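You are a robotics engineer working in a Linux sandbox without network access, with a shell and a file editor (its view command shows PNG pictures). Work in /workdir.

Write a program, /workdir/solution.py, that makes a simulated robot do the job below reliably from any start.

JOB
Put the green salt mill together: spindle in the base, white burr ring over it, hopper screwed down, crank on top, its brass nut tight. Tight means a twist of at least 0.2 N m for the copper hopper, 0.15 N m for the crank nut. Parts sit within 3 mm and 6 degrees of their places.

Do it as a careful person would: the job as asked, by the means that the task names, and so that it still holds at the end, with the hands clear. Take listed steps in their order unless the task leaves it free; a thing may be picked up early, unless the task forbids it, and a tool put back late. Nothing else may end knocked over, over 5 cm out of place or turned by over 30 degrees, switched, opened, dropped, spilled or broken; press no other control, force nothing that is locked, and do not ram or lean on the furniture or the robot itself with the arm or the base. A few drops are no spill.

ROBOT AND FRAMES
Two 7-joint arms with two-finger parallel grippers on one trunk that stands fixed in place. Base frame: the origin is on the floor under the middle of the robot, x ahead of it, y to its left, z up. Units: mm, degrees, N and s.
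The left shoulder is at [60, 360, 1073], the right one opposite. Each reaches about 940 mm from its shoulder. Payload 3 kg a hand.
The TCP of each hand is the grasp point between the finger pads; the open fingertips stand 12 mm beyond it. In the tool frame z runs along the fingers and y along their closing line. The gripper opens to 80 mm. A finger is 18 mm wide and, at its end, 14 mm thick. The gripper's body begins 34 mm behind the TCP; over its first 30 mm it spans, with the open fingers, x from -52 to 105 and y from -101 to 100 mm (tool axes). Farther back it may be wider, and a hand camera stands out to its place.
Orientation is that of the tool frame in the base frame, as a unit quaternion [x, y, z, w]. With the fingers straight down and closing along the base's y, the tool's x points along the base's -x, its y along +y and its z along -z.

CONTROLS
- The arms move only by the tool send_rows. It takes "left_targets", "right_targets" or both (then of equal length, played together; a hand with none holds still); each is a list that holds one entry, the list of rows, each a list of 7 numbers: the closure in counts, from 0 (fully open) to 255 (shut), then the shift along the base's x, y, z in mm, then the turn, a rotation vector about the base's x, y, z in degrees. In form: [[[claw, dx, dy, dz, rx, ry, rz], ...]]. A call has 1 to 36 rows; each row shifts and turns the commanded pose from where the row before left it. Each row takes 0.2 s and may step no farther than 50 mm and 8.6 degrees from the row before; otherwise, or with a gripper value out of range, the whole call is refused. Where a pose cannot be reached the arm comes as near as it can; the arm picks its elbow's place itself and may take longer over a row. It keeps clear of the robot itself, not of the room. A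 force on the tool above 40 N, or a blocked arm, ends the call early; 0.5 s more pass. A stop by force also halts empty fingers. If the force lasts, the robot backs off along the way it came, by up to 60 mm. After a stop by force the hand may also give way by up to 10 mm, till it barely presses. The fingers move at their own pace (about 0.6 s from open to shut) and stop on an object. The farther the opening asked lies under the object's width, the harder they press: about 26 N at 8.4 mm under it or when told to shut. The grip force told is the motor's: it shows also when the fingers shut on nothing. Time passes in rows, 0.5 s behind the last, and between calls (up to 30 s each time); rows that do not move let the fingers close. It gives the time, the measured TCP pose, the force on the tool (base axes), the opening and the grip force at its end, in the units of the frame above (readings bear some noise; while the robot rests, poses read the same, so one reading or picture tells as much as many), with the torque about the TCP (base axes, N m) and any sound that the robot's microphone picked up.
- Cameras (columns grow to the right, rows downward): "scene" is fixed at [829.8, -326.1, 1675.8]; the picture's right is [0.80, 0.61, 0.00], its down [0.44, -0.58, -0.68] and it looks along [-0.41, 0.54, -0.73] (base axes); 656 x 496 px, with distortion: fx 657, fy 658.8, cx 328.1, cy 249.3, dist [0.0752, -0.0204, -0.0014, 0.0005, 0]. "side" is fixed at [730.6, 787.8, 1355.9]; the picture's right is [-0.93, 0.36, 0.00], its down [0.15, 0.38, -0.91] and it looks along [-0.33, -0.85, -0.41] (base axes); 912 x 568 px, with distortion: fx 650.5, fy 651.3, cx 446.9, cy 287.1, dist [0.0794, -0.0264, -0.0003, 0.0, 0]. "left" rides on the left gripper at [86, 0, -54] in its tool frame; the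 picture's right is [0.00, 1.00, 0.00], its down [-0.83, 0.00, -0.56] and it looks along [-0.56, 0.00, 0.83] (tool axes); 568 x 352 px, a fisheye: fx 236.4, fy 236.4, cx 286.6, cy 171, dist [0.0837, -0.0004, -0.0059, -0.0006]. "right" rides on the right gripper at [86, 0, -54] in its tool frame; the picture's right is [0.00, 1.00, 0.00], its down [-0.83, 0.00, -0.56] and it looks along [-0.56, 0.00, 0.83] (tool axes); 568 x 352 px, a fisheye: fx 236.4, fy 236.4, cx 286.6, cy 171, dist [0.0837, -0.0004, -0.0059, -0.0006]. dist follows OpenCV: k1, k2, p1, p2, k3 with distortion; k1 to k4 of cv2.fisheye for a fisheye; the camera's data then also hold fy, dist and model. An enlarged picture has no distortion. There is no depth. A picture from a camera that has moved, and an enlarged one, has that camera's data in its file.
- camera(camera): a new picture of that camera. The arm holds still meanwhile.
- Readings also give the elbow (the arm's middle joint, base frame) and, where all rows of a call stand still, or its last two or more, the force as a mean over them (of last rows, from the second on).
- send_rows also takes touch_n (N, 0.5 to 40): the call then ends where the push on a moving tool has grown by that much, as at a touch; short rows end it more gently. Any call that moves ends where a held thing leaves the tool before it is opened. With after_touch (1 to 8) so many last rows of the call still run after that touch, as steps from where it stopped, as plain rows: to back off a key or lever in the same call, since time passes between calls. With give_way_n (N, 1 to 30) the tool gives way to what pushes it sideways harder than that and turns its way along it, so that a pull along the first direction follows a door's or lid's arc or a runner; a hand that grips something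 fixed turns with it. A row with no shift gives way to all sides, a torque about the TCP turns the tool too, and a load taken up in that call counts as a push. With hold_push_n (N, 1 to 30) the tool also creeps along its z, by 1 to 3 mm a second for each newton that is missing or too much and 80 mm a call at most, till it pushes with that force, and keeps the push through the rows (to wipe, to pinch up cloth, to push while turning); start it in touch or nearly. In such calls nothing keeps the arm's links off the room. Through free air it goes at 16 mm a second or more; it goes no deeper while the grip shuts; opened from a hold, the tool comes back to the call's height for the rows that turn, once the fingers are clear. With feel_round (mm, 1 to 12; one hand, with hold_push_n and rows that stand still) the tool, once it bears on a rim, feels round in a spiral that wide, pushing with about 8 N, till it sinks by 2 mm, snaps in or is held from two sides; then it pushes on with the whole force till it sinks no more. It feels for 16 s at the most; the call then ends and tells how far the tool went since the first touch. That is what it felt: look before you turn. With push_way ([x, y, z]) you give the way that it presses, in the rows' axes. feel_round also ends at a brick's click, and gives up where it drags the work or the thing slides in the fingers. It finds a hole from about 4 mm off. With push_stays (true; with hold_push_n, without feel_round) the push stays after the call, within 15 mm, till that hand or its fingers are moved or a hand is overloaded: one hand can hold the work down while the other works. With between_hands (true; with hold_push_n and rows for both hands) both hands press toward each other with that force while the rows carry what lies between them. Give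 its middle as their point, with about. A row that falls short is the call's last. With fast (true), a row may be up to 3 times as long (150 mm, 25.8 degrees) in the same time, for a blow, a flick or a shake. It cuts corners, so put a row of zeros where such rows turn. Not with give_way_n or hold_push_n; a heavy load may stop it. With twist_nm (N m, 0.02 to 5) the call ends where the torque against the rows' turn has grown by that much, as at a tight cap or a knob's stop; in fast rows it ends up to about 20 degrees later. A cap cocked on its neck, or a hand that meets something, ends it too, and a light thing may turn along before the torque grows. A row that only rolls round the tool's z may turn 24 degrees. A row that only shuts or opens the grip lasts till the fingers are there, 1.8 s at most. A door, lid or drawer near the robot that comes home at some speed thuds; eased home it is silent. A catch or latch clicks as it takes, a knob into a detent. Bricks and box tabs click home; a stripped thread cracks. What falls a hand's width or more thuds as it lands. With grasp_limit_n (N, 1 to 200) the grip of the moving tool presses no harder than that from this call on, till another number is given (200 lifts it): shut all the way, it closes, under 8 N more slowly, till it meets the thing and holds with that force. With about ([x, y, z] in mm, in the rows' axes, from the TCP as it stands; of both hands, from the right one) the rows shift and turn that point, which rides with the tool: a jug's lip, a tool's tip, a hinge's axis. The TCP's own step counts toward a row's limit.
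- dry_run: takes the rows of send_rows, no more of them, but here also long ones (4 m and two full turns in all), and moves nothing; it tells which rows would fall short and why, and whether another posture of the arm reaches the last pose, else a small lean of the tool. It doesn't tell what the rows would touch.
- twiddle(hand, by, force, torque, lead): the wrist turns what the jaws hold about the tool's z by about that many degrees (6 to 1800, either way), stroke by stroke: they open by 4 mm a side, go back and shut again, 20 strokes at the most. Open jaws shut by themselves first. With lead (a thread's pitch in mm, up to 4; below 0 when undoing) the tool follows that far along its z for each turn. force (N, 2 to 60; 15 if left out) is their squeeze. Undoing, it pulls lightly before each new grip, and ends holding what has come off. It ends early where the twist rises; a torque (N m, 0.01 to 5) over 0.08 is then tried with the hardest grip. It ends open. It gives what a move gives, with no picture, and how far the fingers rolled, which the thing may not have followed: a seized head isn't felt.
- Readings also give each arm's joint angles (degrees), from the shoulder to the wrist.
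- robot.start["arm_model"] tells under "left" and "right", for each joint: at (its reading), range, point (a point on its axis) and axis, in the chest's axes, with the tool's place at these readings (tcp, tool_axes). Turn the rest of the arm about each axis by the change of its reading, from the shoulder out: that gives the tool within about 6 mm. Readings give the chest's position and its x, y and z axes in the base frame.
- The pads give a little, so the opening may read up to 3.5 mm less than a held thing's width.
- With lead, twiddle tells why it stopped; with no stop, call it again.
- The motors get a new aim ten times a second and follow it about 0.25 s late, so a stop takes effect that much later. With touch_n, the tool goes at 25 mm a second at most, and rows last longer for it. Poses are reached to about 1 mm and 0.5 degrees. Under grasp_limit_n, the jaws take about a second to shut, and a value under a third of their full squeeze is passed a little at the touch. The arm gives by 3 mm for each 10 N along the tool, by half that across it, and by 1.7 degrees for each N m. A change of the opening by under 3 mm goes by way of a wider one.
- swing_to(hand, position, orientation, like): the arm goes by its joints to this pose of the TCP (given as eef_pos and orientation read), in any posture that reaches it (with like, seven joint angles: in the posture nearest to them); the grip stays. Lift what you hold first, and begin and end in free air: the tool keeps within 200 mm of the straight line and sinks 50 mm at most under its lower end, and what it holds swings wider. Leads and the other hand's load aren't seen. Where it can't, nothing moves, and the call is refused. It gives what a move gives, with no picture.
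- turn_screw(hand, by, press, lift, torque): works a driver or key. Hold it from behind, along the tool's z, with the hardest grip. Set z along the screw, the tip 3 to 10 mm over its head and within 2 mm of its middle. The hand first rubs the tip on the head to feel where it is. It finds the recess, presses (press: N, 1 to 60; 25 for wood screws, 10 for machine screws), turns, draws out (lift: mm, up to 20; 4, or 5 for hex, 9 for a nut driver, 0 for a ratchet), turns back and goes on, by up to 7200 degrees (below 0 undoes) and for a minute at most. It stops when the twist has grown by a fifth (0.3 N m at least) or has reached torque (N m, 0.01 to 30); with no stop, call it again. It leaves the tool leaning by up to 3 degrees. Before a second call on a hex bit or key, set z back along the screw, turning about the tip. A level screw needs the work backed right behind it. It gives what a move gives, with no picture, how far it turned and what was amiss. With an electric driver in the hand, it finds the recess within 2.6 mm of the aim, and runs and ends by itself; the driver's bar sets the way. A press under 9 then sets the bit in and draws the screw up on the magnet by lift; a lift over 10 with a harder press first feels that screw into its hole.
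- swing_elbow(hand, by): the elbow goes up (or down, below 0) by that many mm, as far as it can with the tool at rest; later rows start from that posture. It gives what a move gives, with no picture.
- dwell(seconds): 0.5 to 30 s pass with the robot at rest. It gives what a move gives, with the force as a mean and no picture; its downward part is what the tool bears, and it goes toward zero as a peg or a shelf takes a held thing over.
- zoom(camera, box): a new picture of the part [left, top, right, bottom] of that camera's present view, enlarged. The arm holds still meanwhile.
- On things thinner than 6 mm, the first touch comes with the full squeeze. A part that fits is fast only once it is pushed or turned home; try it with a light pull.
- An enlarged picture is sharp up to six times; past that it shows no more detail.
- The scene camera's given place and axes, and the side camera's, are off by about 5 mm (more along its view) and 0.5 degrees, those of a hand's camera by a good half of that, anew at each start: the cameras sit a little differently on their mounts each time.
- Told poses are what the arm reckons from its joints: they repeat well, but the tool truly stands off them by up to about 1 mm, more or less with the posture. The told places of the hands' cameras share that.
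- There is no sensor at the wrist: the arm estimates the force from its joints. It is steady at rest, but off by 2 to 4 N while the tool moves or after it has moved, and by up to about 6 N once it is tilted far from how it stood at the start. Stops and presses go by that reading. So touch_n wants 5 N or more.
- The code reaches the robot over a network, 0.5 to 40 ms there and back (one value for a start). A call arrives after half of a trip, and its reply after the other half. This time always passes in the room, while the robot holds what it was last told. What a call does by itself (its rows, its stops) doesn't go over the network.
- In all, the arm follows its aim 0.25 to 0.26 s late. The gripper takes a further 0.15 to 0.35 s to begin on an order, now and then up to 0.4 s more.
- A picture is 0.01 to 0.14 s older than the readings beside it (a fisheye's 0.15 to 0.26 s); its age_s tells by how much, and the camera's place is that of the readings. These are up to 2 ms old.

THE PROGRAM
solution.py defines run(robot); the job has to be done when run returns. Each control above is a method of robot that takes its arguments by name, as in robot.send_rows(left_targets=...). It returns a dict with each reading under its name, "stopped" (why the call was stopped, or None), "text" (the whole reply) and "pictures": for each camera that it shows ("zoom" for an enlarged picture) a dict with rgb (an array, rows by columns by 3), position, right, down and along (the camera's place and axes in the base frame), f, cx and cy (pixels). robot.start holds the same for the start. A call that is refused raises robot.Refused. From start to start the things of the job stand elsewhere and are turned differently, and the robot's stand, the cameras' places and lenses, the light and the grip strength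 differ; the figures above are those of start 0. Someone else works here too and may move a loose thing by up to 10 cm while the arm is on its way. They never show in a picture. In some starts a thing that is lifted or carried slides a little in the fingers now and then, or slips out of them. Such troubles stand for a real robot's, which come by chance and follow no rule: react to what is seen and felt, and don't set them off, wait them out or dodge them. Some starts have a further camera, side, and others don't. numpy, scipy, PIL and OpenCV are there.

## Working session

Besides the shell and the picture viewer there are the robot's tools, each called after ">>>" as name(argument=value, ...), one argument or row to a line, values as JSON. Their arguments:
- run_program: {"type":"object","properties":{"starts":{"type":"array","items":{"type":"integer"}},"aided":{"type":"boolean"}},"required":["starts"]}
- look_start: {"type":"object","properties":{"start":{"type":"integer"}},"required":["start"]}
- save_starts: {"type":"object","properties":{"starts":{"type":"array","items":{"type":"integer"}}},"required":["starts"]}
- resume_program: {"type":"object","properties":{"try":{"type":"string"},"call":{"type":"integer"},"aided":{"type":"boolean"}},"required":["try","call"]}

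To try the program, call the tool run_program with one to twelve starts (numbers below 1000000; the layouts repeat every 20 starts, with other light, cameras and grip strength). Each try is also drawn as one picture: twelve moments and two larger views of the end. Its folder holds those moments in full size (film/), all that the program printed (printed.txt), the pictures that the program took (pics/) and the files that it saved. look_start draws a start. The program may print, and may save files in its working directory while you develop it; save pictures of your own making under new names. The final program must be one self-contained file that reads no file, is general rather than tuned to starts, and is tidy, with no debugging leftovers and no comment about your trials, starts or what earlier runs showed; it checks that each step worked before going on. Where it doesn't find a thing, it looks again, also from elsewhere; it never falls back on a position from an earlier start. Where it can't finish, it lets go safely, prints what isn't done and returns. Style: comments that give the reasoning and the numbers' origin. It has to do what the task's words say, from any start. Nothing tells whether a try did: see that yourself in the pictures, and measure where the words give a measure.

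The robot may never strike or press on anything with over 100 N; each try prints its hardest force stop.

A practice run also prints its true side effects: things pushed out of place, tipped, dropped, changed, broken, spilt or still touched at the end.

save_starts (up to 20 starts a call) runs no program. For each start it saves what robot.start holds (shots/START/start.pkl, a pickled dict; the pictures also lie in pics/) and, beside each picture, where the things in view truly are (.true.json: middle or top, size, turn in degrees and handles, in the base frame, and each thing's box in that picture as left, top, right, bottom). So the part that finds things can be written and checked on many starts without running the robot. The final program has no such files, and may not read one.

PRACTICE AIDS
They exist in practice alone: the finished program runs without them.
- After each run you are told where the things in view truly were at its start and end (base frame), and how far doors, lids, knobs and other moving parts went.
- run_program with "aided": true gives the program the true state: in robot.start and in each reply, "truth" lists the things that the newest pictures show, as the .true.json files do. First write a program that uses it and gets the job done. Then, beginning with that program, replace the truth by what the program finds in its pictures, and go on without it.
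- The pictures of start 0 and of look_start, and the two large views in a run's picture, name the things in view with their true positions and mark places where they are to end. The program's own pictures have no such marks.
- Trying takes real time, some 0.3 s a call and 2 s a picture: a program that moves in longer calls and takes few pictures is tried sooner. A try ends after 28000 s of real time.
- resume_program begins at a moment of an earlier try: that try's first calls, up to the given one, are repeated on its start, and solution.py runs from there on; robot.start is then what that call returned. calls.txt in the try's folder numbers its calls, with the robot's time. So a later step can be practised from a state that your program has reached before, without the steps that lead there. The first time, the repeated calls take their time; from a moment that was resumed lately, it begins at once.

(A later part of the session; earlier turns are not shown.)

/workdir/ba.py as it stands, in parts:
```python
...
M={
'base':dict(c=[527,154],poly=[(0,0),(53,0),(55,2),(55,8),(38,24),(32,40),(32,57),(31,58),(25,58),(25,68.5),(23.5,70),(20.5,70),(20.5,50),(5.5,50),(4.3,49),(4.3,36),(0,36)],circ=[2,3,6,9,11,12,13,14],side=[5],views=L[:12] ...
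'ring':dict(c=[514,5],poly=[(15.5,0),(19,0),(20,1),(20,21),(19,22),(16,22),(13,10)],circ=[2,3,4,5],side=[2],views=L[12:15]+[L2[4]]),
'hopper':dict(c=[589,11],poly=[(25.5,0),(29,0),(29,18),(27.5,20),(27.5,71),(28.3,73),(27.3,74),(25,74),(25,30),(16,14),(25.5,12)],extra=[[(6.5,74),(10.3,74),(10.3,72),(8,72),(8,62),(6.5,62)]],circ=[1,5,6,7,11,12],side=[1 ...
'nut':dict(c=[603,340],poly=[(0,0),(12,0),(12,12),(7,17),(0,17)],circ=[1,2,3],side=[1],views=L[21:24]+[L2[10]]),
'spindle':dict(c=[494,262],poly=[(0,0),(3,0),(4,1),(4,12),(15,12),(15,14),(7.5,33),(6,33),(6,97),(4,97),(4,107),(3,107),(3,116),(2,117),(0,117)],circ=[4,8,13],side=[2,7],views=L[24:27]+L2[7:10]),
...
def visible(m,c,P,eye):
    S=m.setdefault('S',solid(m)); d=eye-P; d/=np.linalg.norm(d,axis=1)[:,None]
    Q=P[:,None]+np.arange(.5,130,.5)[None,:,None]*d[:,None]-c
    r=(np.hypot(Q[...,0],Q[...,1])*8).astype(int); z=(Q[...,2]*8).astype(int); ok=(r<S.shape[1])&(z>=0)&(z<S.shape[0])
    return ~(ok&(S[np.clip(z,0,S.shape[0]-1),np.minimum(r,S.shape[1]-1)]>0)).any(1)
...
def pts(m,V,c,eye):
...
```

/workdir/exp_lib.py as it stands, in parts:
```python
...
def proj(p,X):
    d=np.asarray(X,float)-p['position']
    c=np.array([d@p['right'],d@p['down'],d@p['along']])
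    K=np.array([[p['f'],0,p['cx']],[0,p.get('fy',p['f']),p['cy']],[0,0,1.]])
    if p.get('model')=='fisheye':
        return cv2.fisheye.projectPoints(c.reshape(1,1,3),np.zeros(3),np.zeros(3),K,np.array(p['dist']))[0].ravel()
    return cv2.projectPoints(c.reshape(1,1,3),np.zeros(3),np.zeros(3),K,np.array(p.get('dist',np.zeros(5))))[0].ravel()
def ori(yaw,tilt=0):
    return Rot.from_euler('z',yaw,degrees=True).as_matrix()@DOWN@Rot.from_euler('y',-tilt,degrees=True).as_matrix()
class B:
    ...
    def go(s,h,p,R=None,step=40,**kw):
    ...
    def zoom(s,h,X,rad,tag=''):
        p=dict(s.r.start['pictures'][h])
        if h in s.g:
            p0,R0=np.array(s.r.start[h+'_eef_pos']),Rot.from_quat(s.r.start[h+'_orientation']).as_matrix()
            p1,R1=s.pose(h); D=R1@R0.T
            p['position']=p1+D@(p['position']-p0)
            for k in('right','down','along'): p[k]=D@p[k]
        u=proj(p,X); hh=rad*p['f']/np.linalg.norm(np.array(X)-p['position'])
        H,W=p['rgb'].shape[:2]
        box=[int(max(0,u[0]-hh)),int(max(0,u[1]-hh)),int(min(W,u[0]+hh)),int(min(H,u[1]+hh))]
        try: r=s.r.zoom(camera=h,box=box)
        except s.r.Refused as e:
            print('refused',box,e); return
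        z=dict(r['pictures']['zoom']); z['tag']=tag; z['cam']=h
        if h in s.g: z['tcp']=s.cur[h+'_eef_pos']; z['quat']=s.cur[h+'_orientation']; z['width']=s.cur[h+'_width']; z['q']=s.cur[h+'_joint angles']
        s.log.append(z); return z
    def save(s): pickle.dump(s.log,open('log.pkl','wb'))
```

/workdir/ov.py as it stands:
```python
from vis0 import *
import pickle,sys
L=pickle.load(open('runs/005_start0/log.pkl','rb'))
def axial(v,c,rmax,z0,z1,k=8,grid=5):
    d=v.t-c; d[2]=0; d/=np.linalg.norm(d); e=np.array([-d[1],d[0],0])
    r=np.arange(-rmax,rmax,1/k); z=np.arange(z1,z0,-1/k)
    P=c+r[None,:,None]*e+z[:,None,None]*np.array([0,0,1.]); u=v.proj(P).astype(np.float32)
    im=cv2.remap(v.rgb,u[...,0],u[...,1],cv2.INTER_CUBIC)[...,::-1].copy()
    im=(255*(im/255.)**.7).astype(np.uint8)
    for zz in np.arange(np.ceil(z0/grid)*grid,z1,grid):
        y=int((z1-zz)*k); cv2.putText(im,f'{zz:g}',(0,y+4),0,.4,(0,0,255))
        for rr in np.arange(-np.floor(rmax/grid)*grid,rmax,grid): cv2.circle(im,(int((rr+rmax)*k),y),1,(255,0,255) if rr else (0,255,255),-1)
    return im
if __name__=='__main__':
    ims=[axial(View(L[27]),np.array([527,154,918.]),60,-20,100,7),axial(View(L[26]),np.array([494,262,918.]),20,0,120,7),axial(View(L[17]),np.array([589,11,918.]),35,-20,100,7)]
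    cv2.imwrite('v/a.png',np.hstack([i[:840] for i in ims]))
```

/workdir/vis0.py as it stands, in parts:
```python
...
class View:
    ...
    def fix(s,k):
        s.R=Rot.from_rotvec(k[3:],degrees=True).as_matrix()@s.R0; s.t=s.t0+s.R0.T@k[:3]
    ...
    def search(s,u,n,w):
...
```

View /workdir/v/a.png

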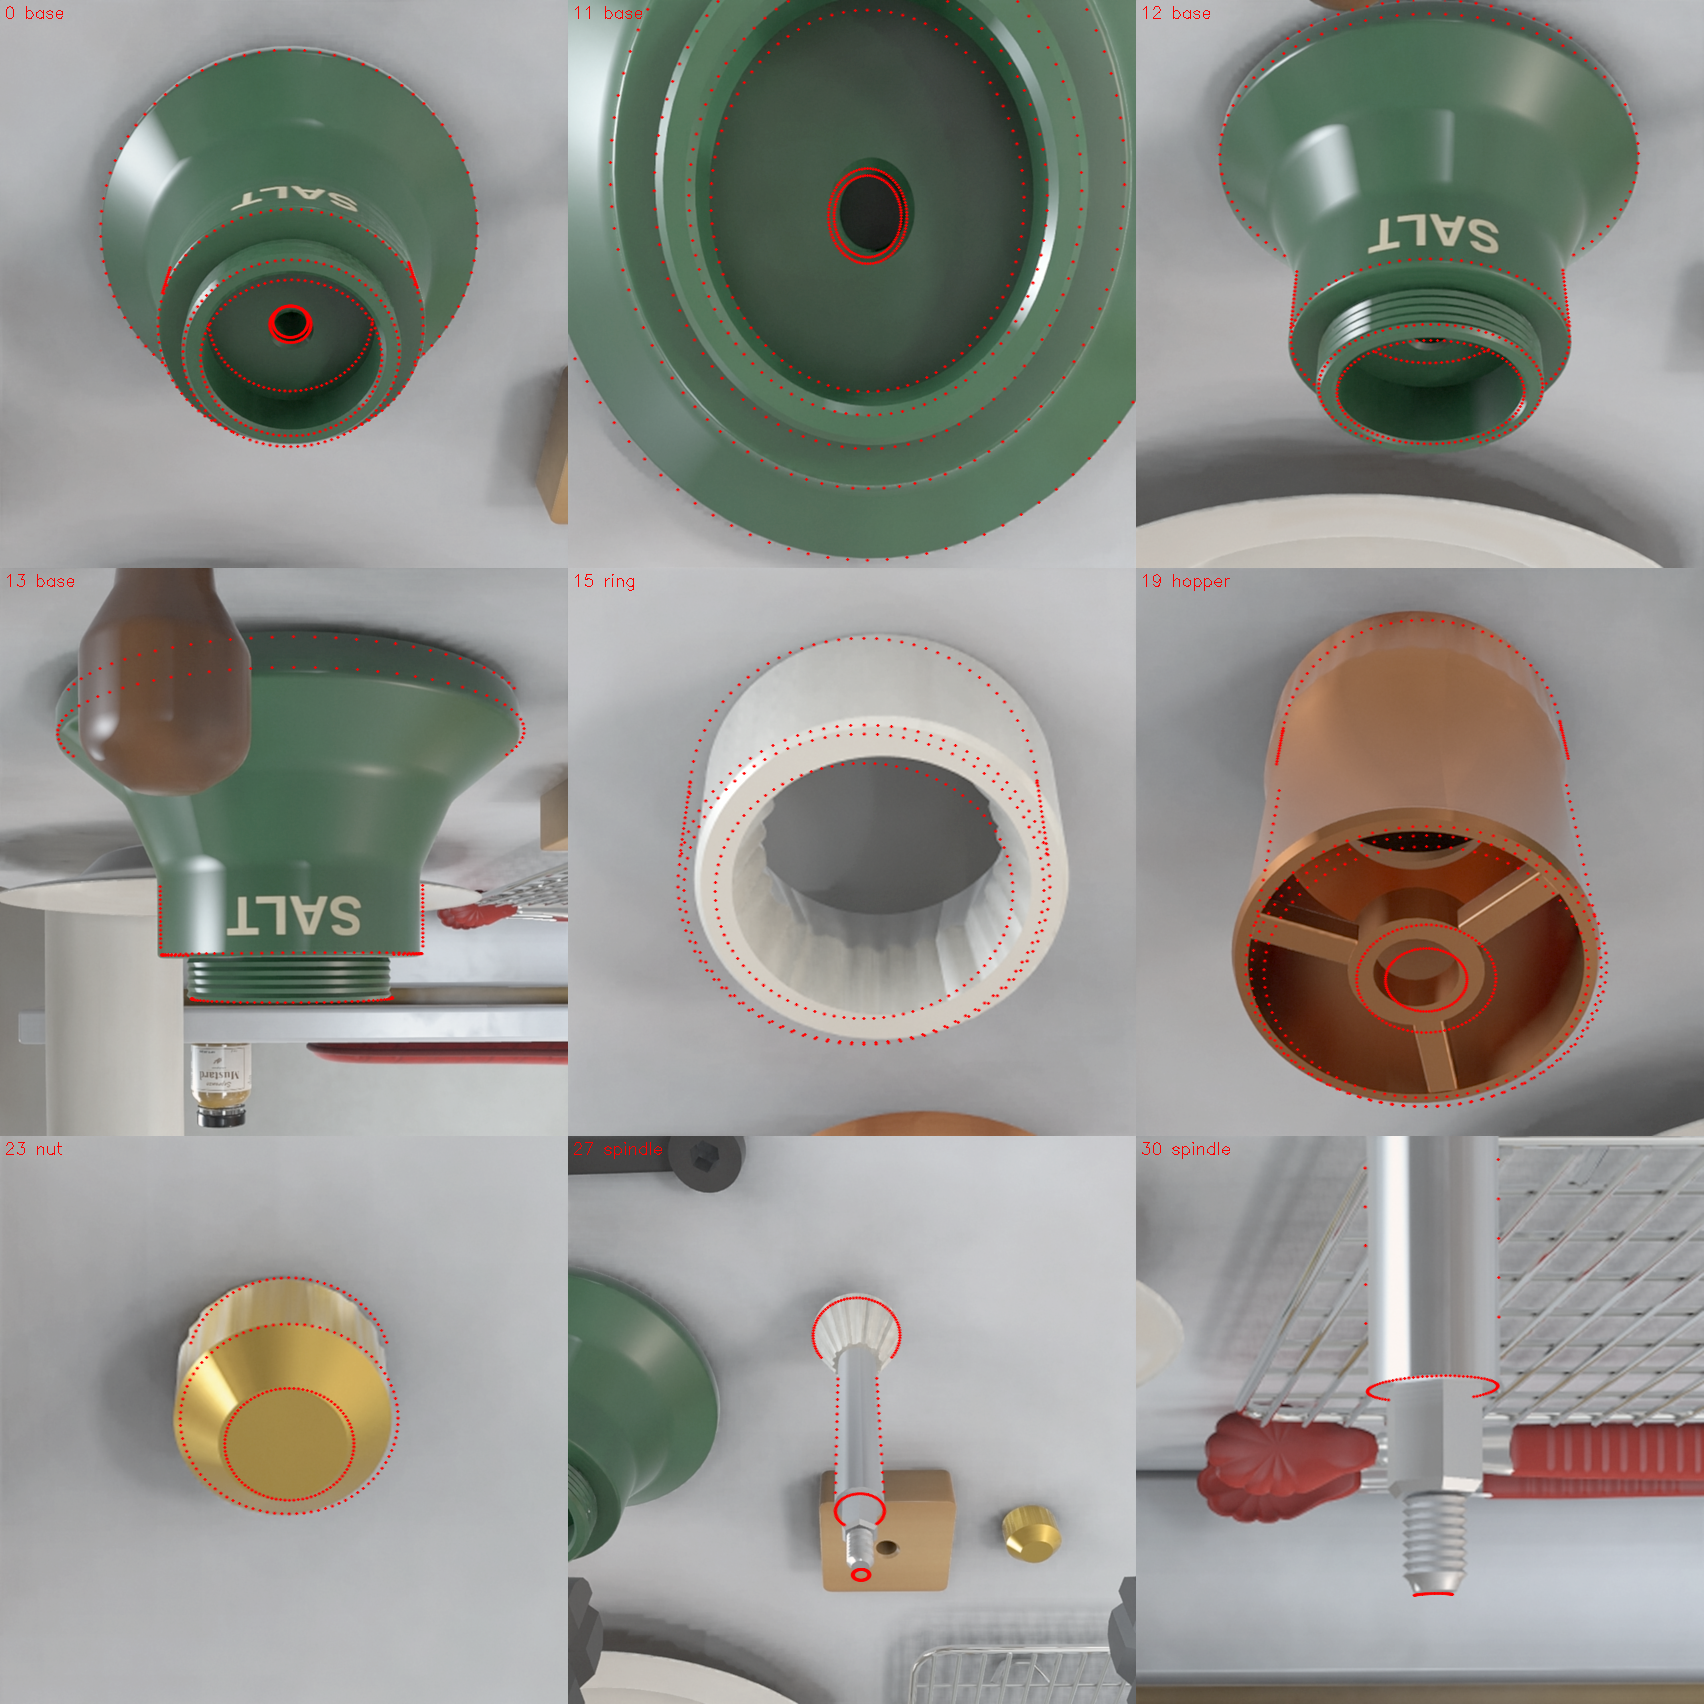

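```bash
cd /workdir; cat > ba2.py <<'E'
exec(open('ba.py').read().split("x=dict(k=")[0])
def fitview(m,v,c,V,ws=(3,2,1.2,.8,.5,.3,.3)):
    for w in ws:
        P,T,I=pts(m,V,c,v.t); u=v.proj(P); t=v.proj(P+.01*T)-u; t/=np.linalg.norm(t,axis=1)[:,None]; nn=np.c_[-t[:,1],t[:,0]]
        sc=v.f/((c-v.t)@v.R[2]); d,ok,g=v.search(u,nn,max(2,round(w*sc))); ok&=visible(m,c,P,v.t)
        J=np.array([((v.proj(P+.01*e)-u)*nn).sum(1)*100 for e in np.eye(3)]).T[ok]; d=d[ok]; dx=np.zeros(3)
        for it in range(10):
            W=1/np.sqrt(1+((J@dx-d)/max(.5,w*sc*.2))**2); dx=np.linalg.lstsq(J*W[:,None],d*W,rcond=None)[0]
        c=c+dx
    return c,np.mean(abs(J@dx-d)<1)
ims=[]
for n,m in M.items():
    V=np.array(m['poly']+sum(m.get('extra',[]),[]),float)
    for z in m['views']:
        v=View(z); c0=np.r_[m['c'],918.]
        best=max((fitview(m,v,c0+[a,b,0],V) for a in(-2,0,2) for b in(-2,0,2)),key=lambda t:t[1]); c=best[0]
        print(n,z['tag'],np.round(c-c0,2),'cam',np.round(v.R@(c-c0),2),np.round(v.R@(c0-v.t)),round(best[1],2),z['q'])
        P,T,I=pts(m,V,c,v.t); ok=visible(m,c,P,v.t); im=(255*(v.rgb/255)**.7).astype(np.uint8)
        for u in v.proj(P[ok]): cv2.circle(im,tuple(np.round(u*16).astype(int)),14,(255,0,0),-1,cv2.LINE_AA,4)
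        ims.append(dict(rgb=im,tag=n))
pickle.dump(ims,open('v/o.pkl','wb'))
E
time python3 ba2.py
```

```text
base base yaw0 [-2.16  1.13  5.17] cam [ 1.14  1.11 -5.49] [ -0. -49. 227.] 0.8 [9.3, -6.9, 14.1, 125.1, 1.9, 61.7, 22.3]
base base yaw-60 [-1.29  2.18  5.22] cam [-0.05  0.82 -5.74] [  1. -50. 228.] 0.77 [12.5, -6.8, 11.0, 124.8, 1.6, 62.0, -37.5]
base base yaw-120 [0.42 1.64 5.27] cam [-0.45  1.63 -5.27] [  0. -50. 227.] 0.76 [15.6, -6.8, 7.9, 125.1, 1.3, 61.5, -97.0]
base base yaw-60 [-1.24  1.94  5.29] cam [-0.14  1.05 -5.67] [  1. -50. 228.] 0.78 [12.6, -6.7, 10.9, 124.8, 1.5, 62.0, -37.6]
base base yaw0 [-2.53  1.09  5.29] cam [ 1.09  0.87 -5.8 ] [ -1. -50. 228.] 0.79 [9.5, -6.9, 13.7, 125.0, 2.0, 61.8, 22.3]
base base yaw60 [-1.64 -0.45  5.43] cam [ 1.24  2.05 -5.16] [ -2. -51. 228.] 0.77 [6.5, -6.8, 16.8, 124.6, 2.2, 62.4, 82.2]
base base yaw120 [-0.53 -1.48  5.67] cam [ 1.19  2.37 -5.26] [ -1. -51. 227.] 0.79 [-60.0, -32.7, 74.2, 123.1, 33.3, 70.3, 118.8]
base base [0, 0, 1180] [-2.62  0.09  3.55] cam [ 0.07 -0.16 -4.41] [   1. -106.  310.] 0.73 [-39.1, -18.2, 55.4, 113.0, 15.5, 77.9, 11.6]
base base [90, 0, 1080] [-2.45  1.49 -0.19] cam [ 1.49 -2.13 -1.22] [  -0. -125.  177.] 0.74 [-37.1, 15.4, 62.3, 106.9, -14.8, 66.6, 30.4]
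base base [40, 70, 1080] [-2.48  0.44  5.14] cam [ 0.44  0.83 -5.65] [-70. -83. 206.] 0.74 [-48.2, -9.1, 60.9, 122.1, 9.1, 62.7, 8.2]
base base [40, -70, 1080] [-2.47  0.77  4.92] cam [ 0.78  0.7  -5.46] [ 70. -83. 205.] 0.72 [-37.2, 12.7, 69.9, 110.9, -13.1, 65.3, 37.8]
base base top [-2.31  1.78  0.12] cam [ 1.78 -1.85 -1.39] [  -2. -121.  180.] 0.71 [-41.3, 15.8, 66.9, 108.2, -15.9, 66.4, 31.2]
base base low [-1.43  0.77 -0.58] cam [ 0.76 -1.51 -0.32] [  0.  82. 304.] 0.68 [-21.7, -45.8, 47.9, 146.3, 34.2, 72.1, 3.8]
base salt mill base level [-0.55  0.21  0.56] cam [ 0.21  0.56 -0.55] [ -0. -62. 201.] 0.72 [-22.8, -48.5, 61.8, 173.8, -19.2, -13.2, 67.2]
ring burr ring top [-1.97  0.89 -0.3 ] cam [ 0.88 -1.8  -0.86] [   0. -121.  179.] 0.87 [-15.5, 29.1, 60.0, 93.4, -26.3, 73.0, 49.3]
ring burr ring obl [-2.46  2.38 -0.47] cam [ 2.39 -2.29 -0.99] [ -1. -25. 245.] 0.69 [-38.2, 1.8, 78.6, 116.7, -2.0, 62.9, 41.5]
ring burr ring low [-3.6  -0.05 -0.15] cam [-0.05 -3.06 -1.9 ] [  1.  63. 293.] 0.71 [-19.8, -25.7, 62.0, 130.4, 25.0, 64.4, 28.4]
ring burr ring level [-1.43  0.57 -1.63] cam [ 0.57 -1.63 -1.43] [ -1. -61. 168.] 0.79 [-32.5, -46.4, 81.4, 151.7, -17.6, 1.8, 78.0]
hopper copper hopper top [-2.03  0.96  3.28] cam [ 0.98  0.16 -3.86] [  -0. -121.  179.] 0.74 [-7.1, 41.2, 55.0, 74.2, -33.1, 80.9, 46.1]
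hopper copper hopper obl [-5.24 -1.    3.09] cam [-1.02 -2.6  -5.49] [  1. -25. 245.] 0.75 [-24.1, 22.5, 67.2, 103.2, -22.2, 69.2, 49.6]
hopper copper hopper low [-6.05  1.17  1.53] cam [ 1.15 -4.16 -4.66] [ -0.  64. 292.] 0.78 [-37.4, -12.1, 75.3, 121.7, 13.3, 62.1, 31.1]
hopper copper hopper level [-0.69  0.4  -1.79] cam [ 0.39 -1.79 -0.69] [ -1. -60. 202.] 0.71 [-42.4, -44.7, 84.8, 147.8, -21.2, -1.7, 78.2]
nut crank nut top [-2.86  0.51  0.83] cam [ 0.53 -1.9  -2.29] [  -1. -120.  179.] 0.94 [-36.8, 18.3, 43.8, 98.9, -13.9, 68.2, 11.0]
nut crank nut obl [-2.49 -0.42 -0.61] cam [-0.43 -2.4  -0.9 ] [  2. -26. 245.] 0.87 [-42.7, -8.8, 43.2, 124.5, 7.4, 61.9, -3.7]
nut crank nut low [-3.44  0.8  -0.43] cam [ 0.81 -3.1  -1.57] [ -2.  64. 292.] 0.92 [-38.3, -29.5, 37.8, 142.2, 19.6, 63.3, -13.1]
nut nut level [-1.55  1.13 -1.31] cam [ 1.14 -1.33 -1.52] [-41. -79. 198.] 0.81 [51.1, -50.0, -67.5, 158.9, -124.5, 24.8, 85.7]
spindle burr spindle top [-2.11  1.39  1.07] cam [ 1.41 -1.15 -2.06] [  -1. -122.  180.] 0.81 [-44.5, -5.7, 53.8, 120.9, 5.0, 62.9, 7.1]
spindle burr spindle obl [-4.25  1.08  4.35] cam [ 1.05 -1.06 -5.99] [  1. -25. 244.] 0.78 [-33.8, -32.6, 42.8, 140.8, 23.8, 66.0, -6.3]
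spindle burr spindle low [-1.13  1.14  0.12] cam [ 1.15 -0.86 -0.73] [ -1.  63. 292.] 0.85 [-23.1, -52.1, 36.1, 155.4, 29.0, 72.9, -7.9]
spindle burr spindle level [ 1.18  1.27 -1.55] cam [ 1.26 -1.55  1.2 ] [  37. -137.  200.] 0.66 [57.8, -65.5, -30.8, 173.8, -90.0, 50.7, 86.9]
spindle burr spindle level [ 8.82  3.11 -2.92] cam [ 3.06 -2.85  8.86] [  37. -137.  200.] 0.7 [57.8, -65.5, -30.8, 173.8, -90.0, 50.7, 86.9]
spindle burr spindle level [-2.15  0.88  0.79] cam [ 0.89  0.77 -2.15] [  37. -137.  200.] 0.94 [57.8, -65.5, -30.8, 173.8, -90.0, 50.7, 86.9]
real	0m12.030s
user	0m12.015s
sys	0m0.204s
```

```bash
cd /workdir; cat exp_lib.py - > solution.py <<'E'
def run(robot):
    b=B(robot); T={t['name']:t for t in robot.start['truth']}
    h='left'
    b.go('right',[450,-420,1200],ori(0))
    q=np.array(T['crank nut']['centre'])
    for d,yaw in (([86,0,0],0),([-30,0,0],0),([-130,0,0],0),([-30,0,0],0),([-30,60,0],0),([-30,0,0],0),([-30,0,60],0),([-30,0,0],0)):
        b.go(h,np.array([q[0],q[1],1080])+d,ori(yaw)); b.zoom(h,q,25,'0')
        for k in range(2):
            b.cur=robot.dwell(seconds=0.5); print('   ',b.cur['left_eef_pos'],b.cur['chest position']); b.zoom(h,q,25,str(k+1))
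    b.save()
E
cat > ba3.py <<'E'
exec(open('ba2.py').read().split("ims=[]")[0])
m=M['nut'];V=np.array(m['poly'],float)
for z in pickle.load(open(sys.argv[1],'rb')):
        v=View(z); c0=np.r_[m['c'],918.]
        best=max((fitview(m,v,c0+[a,b,0],V) for a in(-2,0,2) for b in(-2,0,2)),key=lambda t:t[1]); c=best[0]
        print(z['tag'],'cam',np.round(v.R@(c-c0),2),np.round(v.R@(c0-v.t),1),round(best[1],2),z['position'],z['along'],z['age_s'])
E
```

```text
(no output)
```

>>> run_program(
  starts=[0],
  aided=true,
)

```text
start 0: the program ran to its end; ended at 30 s after 49 calls; force stops 0; side effects: none; picture: runs/008_start0/film.png
truly, at the start (base frame, mm): salt mill base middle [527.0, 154.0, 953.0], turned -92.0 degrees; burr spindle middle [494.0, 262.0, 976.0], turned -29.0 degrees; burr ring middle [514.0, 5.0, 929.0], turned 69.0 degrees; mill crank middle [436.0, 176.0, 937.0], turned -89.0 degrees; copper hopper middle [589.0, 11.0, 955.0], turned 10.0 degrees; crank nut middle [603.0, 340.0, 926.0], turned -10.0 degrees; spindle block middle [597.0, 275.0, 928.0], turned -90.0 degrees
truly, at the end (base frame, mm): salt mill base middle [527.0, 154.0, 953.0], turned -92.0 degrees; burr spindle middle [494.0, 262.0, 976.0], turned -29.0 degrees; burr ring middle [514.0, 5.0, 929.0], turned 69.0 degrees; mill crank middle [436.0, 176.0, 937.0], turned -89.0 degrees; copper hopper middle [589.0, 11.0, 955.0], turned 10.0 degrees; crank nut middle [603.0, 340.0, 926.0], turned -10.0 degrees; spindle block middle [597.0, 275.0, 928.0], turned -90.0 degrees; cooling rack middle [805.0, 490.0, 927.0], turned -90.0 degrees; dinner plate middle [795.0, 130.0, 930.0], turned -90.0 degrees; end drawer middle [625.0, 178.0, 770.0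], slid to 0.0 (shut 0.0, open 400.0); linen drawer middle [625.0, 636.0, 770.0], slid to 0.0 (shut 0.0, open 400.0)
truly, parts that move: end drawer slides from 0 (shut) to 400 (open) mm: 0 at the start, 0 to 0 on the way, 0 at the end; linen drawer slides from 0 (shut) to 400 (open) mm: 0 at the start, 0 to 0 on the way, 0 at the end
go right [ 450 -420 1200] err [-0.1 -0.2 -0.4] [0. 0. 0.] F [-1.0, -0.1, 0.5] [0.11, 0.16, -0.22] [4.0, -30.4, -10.1, 129.3, -5.1, 80.8, -3.8]
go left [ 689.  340. 1080.] err [-0.6  0.2 -0.5] [0. 0. 0.] F [-1.8, -0.5, 0.3] [0.06, 0.02, 0.02] [0.7, 13.7, 1.2, 99.3, -0.3, 67.1, 2.0]
    [688.4, 340.2, 1079.5] [0.0, -0.1, 1073.2]
    [688.4, 340.2, 1079.5] [0.0, -0.1, 1073.2]
go left [ 573.  340. 1080.] err [-0.1  0.   0.1] [ 0.   -0.11  0.  ] F [-0.7, -1.7, 1.0] [0.11, 0.07, 0.16] [0.8, -6.2, 1.4, 124.5, 0.2, 61.6, 2.1]
    [573.0, 339.9, 1080.1] [0.0, -0.1, 1073.2]
    [572.9, 339.9, 1080.1] [0.0, -0.1, 1073.2]
go left [ 473.  340. 1080.] err [-0.1  0.   0. ] [0. 0. 0.] F [-0.6, -0.3, 0.9] [0.16, 0.23, 0.2] [1.1, -23.8, 1.5, 142.0, 0.7, 61.8, 2.2]
    [473.2, 340.0, 1080.2] [0.0, -0.1, 1073.2]
    [473.2, 339.9, 1080.2] [0.0, -0.1, 1073.2]
go left [ 573.  340. 1080.] err [ 0.3  0.2 -0.1] [0.   0.11 0.  ] F [-1.4, -1.4, -0.5] [0.23, -0.01, 0.11] [0.8, -6.1, 1.4, 124.3, 0.2, 61.9, 2.0]
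    [572.9, 340.2, 1080.2] [0.0, -0.1, 1073.2]
    [572.9, 340.2, 1080.1] [0.0, -0.1, 1073.2]
go left [ 573.  400. 1080.] err [-0.4  0.3 -0.3] [-0.11  0.    0.  ] F [-1.2, -1.1, 0.1] [0.25, 0.13, 0.0] [-2.2, -6.0, -2.2, 124.3, -0.2, 61.7, -4.3]
    [572.6, 399.9, 1079.7] [0.0, -0.1, 1073.2]
    [572.6, 399.9, 1079.7] [0.0, -0.1, 1073.2]
go left [ 573.  340. 1080.] err [ 0.7 -0.5  0. ] [0. 0. 0.] F [-1.5, 0.3, 0.8] [-0.04, 0.09, 0.15] [0.8, -6.0, 1.4, 124.3, 0.1, 61.7, 2.2]
    [573.6, 339.8, 1080.1] [0.0, -0.1, 1073.2]
    [573.6, 339.8, 1080.1] [0.0, -0.1, 1073.2]
go left [ 573.  340. 1140.] err [-0.2  0.5  0.7] [0. 0. 0.] F [-1.2, -1.0, -0.6] [0.23, -0.19, -0.05] [0.8, -8.4, 1.3, 117.8, 0.2, 70.5, 2.0]
    [572.9, 340.5, 1140.4] [0.0, -0.1, 1073.2]
    [572.9, 340.5, 1140.4] [0.0, -0.1, 1073.2]
go left [ 573.  340. 1080.] err [ 0.2 -0.2 -0.2] [0. 0. 0.] F [-1.3, -1.3, 1.5] [0.28, 0.1, 0.21] [0.8, -6.1, 1.4, 124.4, 0.2, 61.8, 2.1]
    [573.1, 339.8, 1079.9] [0.0, -0.1, 1073.2]
    [573.1, 339.9, 1079.9] [0.0, -0.1, 1073.2]
```

```bash
cd /workdir; python3 ba3.py $(ls -d runs/*|tail -1)/log.pkl
```

```text
0 cam [ 1.09 -2.82 -1.06] [  -0.3 -119.9  179.5] 0.96 [ 601.7  340.2 1133.9] [ 5.605e-01  7.000e-04 -8.282e-01] 0.152
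1 cam [ 0.87 -2.28 -1.82] [  -0.4 -120.   179.4] 0.96 [ 601.6  340.2 1133.8] [ 0.5613  0.0009 -0.8276] 0.163
2 cam [ 0.9  -2.3  -1.79] [  -0.4 -120.   179.4] 0.98 [ 601.6  340.2 1133.8] [ 0.5613  0.0009 -0.8276] 0.174
0 cam [ 1.08 -2.32 -1.55] [ -0.7 -25.1 244.4] 0.89 [ 486.2  340.5 1134.1] [ 0.5629  0.001  -0.8265] 0.152
1 cam [ 1.2  -2.52 -1.18] [ -0.7 -24.9 244.6] 0.9 [ 486.3  340.5 1134.4] [ 5.614e-01  8.000e-04 -8.275e-01] 0.163
2 cam [ 1.2  -2.52 -1.17] [ -0.7 -24.9 244.6] 0.9 [ 486.3  340.5 1134.4] [ 5.614e-01  8.000e-04 -8.275e-01] 0.174
0 cam [ 1.14 -2.91 -0.71] [-3.000e-01  5.800e+01  3.006e+02] 0.87 [ 386.3  340.1 1134.2] [ 5.614e-01  7.000e-04 -8.276e-01] 0.17
1 cam [ 1.14 -2.8  -1.19] [-3.000e-01  5.770e+01  3.005e+02] 0.9 [ 386.6  340.1 1134.3] [ 5.614e-01  7.000e-04 -8.276e-01] 0.18
2 cam [ 1.13 -2.83 -1.42] [-3.000e-01  5.760e+01  3.006e+02] 0.92 [ 386.5  340.1 1134.4] [ 5.615e-01  7.000e-04 -8.275e-01] 0.158
0 cam [ 1.25 -2.49 -0.73] [ -0.8 -25.1 244.4] 0.89 [ 486.9  340.6 1134.5] [ 5.603e-01  7.000e-04 -8.283e-01] 0.17
1 cam [ 1.27 -2.43 -1.17] [ -0.8 -25.2 244.7] 0.89 [ 486.4  340.6 1134.6] [ 5.616e-01  7.000e-04 -8.274e-01] 0.181
2 cam [ 1.27 -2.43 -1.23] [ -0.8 -25.1 244.7] 0.9 [ 486.4  340.6 1134.6] [ 5.615e-01  7.000e-04 -8.275e-01] 0.158
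0 cam [ 1.41 -2.27 -1.03] [-60.5 -24.5 244.2] 0.92 [ 486.   400.5 1133.8] [ 5.619e-01  2.000e-04 -8.272e-01] 0.169
1 cam [ 1.15 -2.3  -1.26] [-60.3 -24.4 244.2] 0.92 [ 486.   400.1 1133.8] [ 5.618e-01  8.000e-04 -8.273e-01] 0.18
2 cam [ 1.16 -2.29 -1.3 ] [-60.3 -24.4 244.2] 0.93 [ 486.   400.1 1133.8] [ 5.618e-01  8.000e-04 -8.273e-01] 0.157
0 cam [ 0.46 -2.71 -1.44] [  0.  -25.3 244. ] 0.89 [ 487.   339.6 1134.1] [ 0.5614  0.0014 -0.8275] 0.169
1 cam [ 0.89 -2.73 -1.3 ] [-1.000e-01 -2.530e+01  2.441e+02] 0.9 [ 486.9  339.9 1134.2] [ 5.615e-01  7.000e-04 -8.275e-01] 0.179
2 cam [ 0.89 -2.77 -1.21] [-1.00e-01 -2.52e+01  2.44e+02] 0.88 [ 486.9  339.9 1134.1] [ 5.614e-01  7.000e-04 -8.275e-01] 0.157
0 cam [ 0.69 -2.41 -1.82] [ -0.7 -58.9 294.4] 0.92 [ 486.3  340.4 1194.6] [ 0.562   0.0009 -0.8272] 0.168
1 cam [ 0.74 -2.8  -1.06] [ -0.8 -58.7 294.1] 0.92 [ 486.4  340.5 1194.3] [ 0.5615  0.0009 -0.8275] 0.179
2 cam [ 0.75 -2.77 -1.14] [ -0.8 -58.7 294.2] 0.92 [ 486.4  340.5 1194.4] [ 0.5615  0.0009 -0.8275] 0.156
0 cam [ 1.39 -2.61 -0.81] [-2.000e-01 -2.520e+01  2.443e+02] 0.89 [ 486.7  340.  1134.3] [ 5.614e-01  8.000e-04 -8.276e-01] 0.167
1 cam [ 1.16 -2.41 -1.13] [-2.000e-01 -2.530e+01  2.444e+02] 0.89 [ 486.7  340.  1134.4] [ 5.616e-01  8.000e-04 -8.275e-01] 0.178
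2 cam [ 1.15 -2.45 -1.08] [-2.000e-01 -2.520e+01  2.443e+02] 0.87 [ 486.7  340.  1134.3] [ 5.615e-01  8.000e-04 -8.275e-01] 0.156
```

```bash
cd /workdir
python3 - <<'E'
s=open('/workdir/exp_lib.py').read()
s=s.replace("        p=dict(s.r.start['pictures'][h])\n","        p=dict(s.r.start['pictures'][h])\n        s.cur=s.r.dwell(seconds=1.0)\n")
open('/workdir/exp_lib.py','w').write(s)
E
cat exp_lib.py - > solution.py <<'E'
def run(robot):
    b=B(robot); T={t['name']:t for t in robot.start['truth']}
    c=np.array(T['salt mill base']['centre'])
    b.go('right',[450,-420,1200])
    h='left'
    for yaw in (0,-60,-120,-170,-60,70,0):
        b.go(h,[c[0],c[1],1080],ori(yaw)); b.zoom(h,c,62,f'base')
    for d in ([0,0,1180],[90,0,1080],[40,70,1080],[40,-70,1080],[-130,0,1070]):
        b.go(h,[c[0]+d[0],c[1]+d[1],d[2]],ori(0)); b.zoom(h,c,65,f'base')
    for n in ('burr ring','copper hopper','mill crank','crank nut','burr spindle'):
        q=np.array(T[n]['centre']); r=max(T[n]['size'])*.62+4; t=n.split()[1]
        for yaw,d in ((0,[70,0]),(0,[-30,0]),(0,[-120,0]),(-90,[0,0])):
            b.go(h,[q[0]+d[0],q[1]+d[1],1080],ori(yaw))
            if t=='spindle':
                b.zoom(h,q+[0,0,45],22,t);b.zoom(h,q-[0,0,42],25,t)
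            else: b.zoom(h,q,r,t)
    b.go(h,[480,154,1130],ori(0))
    b.go(h,[440,154,1100],ori(0,56))
    for n,x in (('salt mill base',430),('burr ring',440),('copper hopper',480),('mill crank',385)):
        q=np.array(T[n]['centre']); r=max(T[n]['size'])*.56+4
        b.go(h,[x,q[1],1100]); b.go(h,[x,q[1],1025]); b.zoom(h,q,r,n.split()[-1])
        b.go(h,[x,q[1],1100]);
    b.go(h,[440,154,1100]);b.go(h,[440,170,1025]);q=np.array(T['burr spindle']['centre'])
    b.zoom(h,q+[0,0,45],22,'spindle');b.zoom(h,q-[0,0,42],25,'spindle')
    b.save()
E
```

```text
(no output)
```

>>> run_program(
  starts=[0],
  aided=true,
)

```text
start 0: the program ran to its end; ended at 163 s after 133 calls; force stops 0; side effects: none; picture: runs/009_start0/film.png
truly, at the start (base frame, mm): salt mill base middle [527.0, 154.0, 953.0], turned -92.0 degrees; burr spindle middle [494.0, 262.0, 976.0], turned -29.0 degrees; burr ring middle [514.0, 5.0, 929.0], turned 69.0 degrees; mill crank middle [436.0, 176.0, 937.0], turned -89.0 degrees; copper hopper middle [589.0, 11.0, 955.0], turned 10.0 degrees; crank nut middle [603.0, 340.0, 926.0], turned -10.0 degrees; spindle block middle [597.0, 275.0, 928.0], turned -90.0 degrees
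truly, at the end (base frame, mm): salt mill base middle [527.0, 154.0, 953.0], turned -92.0 degrees; burr spindle middle [494.0, 262.0, 976.0], turned -29.0 degrees; burr ring middle [514.0, 5.0, 929.0], turned 69.0 degrees; mill crank middle [436.0, 176.0, 937.0], turned -89.0 degrees; copper hopper middle [589.0, 11.0, 955.0], turned 10.0 degrees; crank nut middle [603.0, 340.0, 926.0], turned -10.0 degrees; spindle block middle [597.0, 275.0, 928.0], turned -90.0 degrees; end drawer middle [625.0, 178.0, 770.0], slid to 0.0 (shut 0.0, open 400.0); dinner plate middle [795.0, 130.0, 930.0], turned -90.0 degrees
truly, parts that move: end drawer slides from 0 (shut) to 400 (open) mm: 0 at the start, 0 to 0 on the way, 0 at the end; linen drawer slides from 0 (shut) to 400 (open) mm: 0 at the start, 0 to 0 on the way, 0 at the end
, -1.3, 0.1] [-0.05, 0.03, 0.13] [52.8, -22.8, -37.1, 136.2, -14.9, 63.2, -64.8]
go left [ 480  154 1130] err [-0.3  0.1 -1.2] [ 0.11  0.11 -0.23] F [-0.7, 0.5, 0.1] [-0.17, 0.13, 0.04] [44.1, -16.7, -16.4, 127.3, -5.0, 68.9, 30.0]
go left [ 440  154 1100] err [-1.   0.3  0. ] [0.1  0.05 0.05] F [0.6, -1.0, -0.3] [0.34, 0.03, 0.19] [9.9, -37.5, 16.4, 161.1, -74.1, 13.6, 95.2]
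go left [ 430.  154. 1100.] err [1.  0.4 0.3] [ 0.05 -0.    0.15] F [0.7, -1.3, -0.5] [0.33, -0.02, 0.2] [11.6, -39.2, 15.9, 162.6, -71.9, 14.4, 93.6]
go left [ 430.  154. 1025.] err [ 0.   0.  -0.1] [-0.2  -0.26 -0.11] F [-0.4, -1.0, -0.1] [0.31, 0.07, 0.14] [59.3, -30.7, -26.9, 162.8, -105.9, 38.7, 119.1]
go left [ 430.  154. 1100.] err [-1.  -0.3  0.6] [ 0.21  0.1  -0.15] F [-0.7, -1.1, -1.8] [0.26, -0.12, 0.14] [58.4, -41.2, -23.4, 161.2, -90.2, 41.7, 100.3]
go left [ 440.    5. 1100.] err [ 0.8 -0.5 -0.5] [0. 0. 0.] F [-0.5, -1.6, -0.7] [0.24, 0.16, 0.35] [66.2, -16.1, -14.4, 141.8, -80.7, 44.7, 109.1]
go left [ 440.    5. 1025.] err [0.4 0.8 0.3] [-0.05 -0.1   0.1 ] F [-0.6, -1.6, 0.0] [0.48, 0.13, 0.22] [-31.7, -44.6, 78.5, 150.9, -28.8, 2.7, 86.1]
go left [ 440.    5. 1100.] err [-0.1 -0.4 -0.1] [-0.1   0.1  -0.05] F [-0.2, -1.9, -1.9] [0.32, -0.04, 0.27] [-18.8, -39.6, 63.7, 148.1, -27.8, 12.7, 76.9]
go left [ 480.   11. 1100.] err [ 0.2  0.3 -0.1] [0. 0. 0.] F [-1.2, -1.7, -1.4] [0.27, -0.22, 0.18] [-28.4, -36.7, 67.6, 144.6, -30.2, 9.0, 76.1]
go left [ 480.   11. 1025.] err [-0.3  0.  -0.4] [0. 0. 0.] F [0.5, -1.6, -0.2] [0.37, 0.11, 0.37] [-41.6, -43.4, 82.4, 147.2, -29.6, -1.0, 84.2]
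go left [ 480.   11. 1100.] err [0.4 0.  0. ] [0. 0. 0.] F [-0.7, -2.3, -0.9] [0.3, 0.03, 0.17] [-28.6, -36.8, 67.8, 144.6, -29.5, 9.0, 75.5]
go left [ 385.  176. 1100.] err [-0.2 -0.2 -0.2] [ 0.05 -0.1  -0.1 ] F [0.2, -2.7, -0.7] [0.32, -0.14, 0.36] [13.5, -54.1, 17.5, 173.7, -52.2, 13.8, 76.8]
go left [ 385.  176. 1025.] err [-0.4 -0.2  0.4] [-0.1   0.   -0.05] F [0.4, -1.5, -1.0] [0.35, -0.06, 0.29] [61.2, -44.8, -28.1, 172.3, -102.3, 45.1, 112.5]
go left [ 385.  176. 1100.] err [0.1 0.4 0.2] [0. 0. 0.] F [0.0, -0.9, -1.2] [0.22, -0.03, 0.07] [60.8, -55.3, -23.2, 169.6, -86.4, 49.1, 95.1]
go left [ 440  154 1100] err [ 0.1 -0.2 -0.6] [ 0.05  0.   -0.1 ] F [-0.8, -0.6, -0.8] [0.12, 0.06, 0.23] [63.6, -40.9, -29.0, 159.7, -92.8, 43.8, 100.6]
go left [ 440  170 1025] err [ 0.  -0.1 -0.1] [-0.1   0.   -0.05] F [0.6, -1.6, 0.2] [0.35, 0.15, 0.3] [63.4, -33.2, -34.9, 163.0, -109.4, 39.8, 116.7]
```

```bash
cd /workdir; cp $(ls -d runs/*|tail -1)/log.pkl geo.pkl; python3 - <<'E'
from ov import *
G=pickle.load(open('geo.pkl','rb')); print([(i,z['tag']) for i,z in enumerate(G)])
L2=pickle.load(open('runs/007_start0/log.pkl','rb'))
k=np.array([-1.2,1.3,1,.3,0,0])*0
def V(z): v=View(z); v.fix(k); return v
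ims=[axial(V(G[36]),np.array([526.3,154.3,917.5]),60,-5,80,8),axial(V(G[38]),np.array([589,11.4,916.5]),35,-5,80,8)]
a=np.hstack(ims)
ims=[axial(V(G[39]),np.array([436,176,917.]),56,-8,45,14)]
b=ims[0][:,:a.shape[1]]; b=np.pad(b,((0,0),(0,a.shape[1]-b.shape[1]),(0,0)))
cv2.imwrite('v/a.png',np.vstack([a,b]))
E
```

```text
[(0, 'base'), (1, 'base'), (2, 'base'), (3, 'base'), (4, 'base'), (5, 'base'), (6, 'base'), (7, 'base'), (8, 'base'), (9, 'base'), (10, 'base'), (11, 'base'), (12, 'ring'), (13, 'ring'), (14, 'ring'), (15, 'ring'), (16, 'hopper'), (17, 'hopper'), (18, 'hopper'), (19, 'hopper'), (20, 'crank'), (21, 'crank'), (22, 'crank'), (23, 'crank'), (24, 'nut'), (25, 'nut'), (26, 'nut'), (27, 'nut'), (28, 'spindle'), (29, 'spindle'), (30, 'spindle'), (31, 'spindle'), (32, 'spindle'), (33, 'spindle'), (34, 'spindle'), (35, 'spindle'), (36, 'base'), (37, 'ring'), (38, 'hopper'), (39, 'crank'), (40, 'spindle'), (41, 'spindle')]
```

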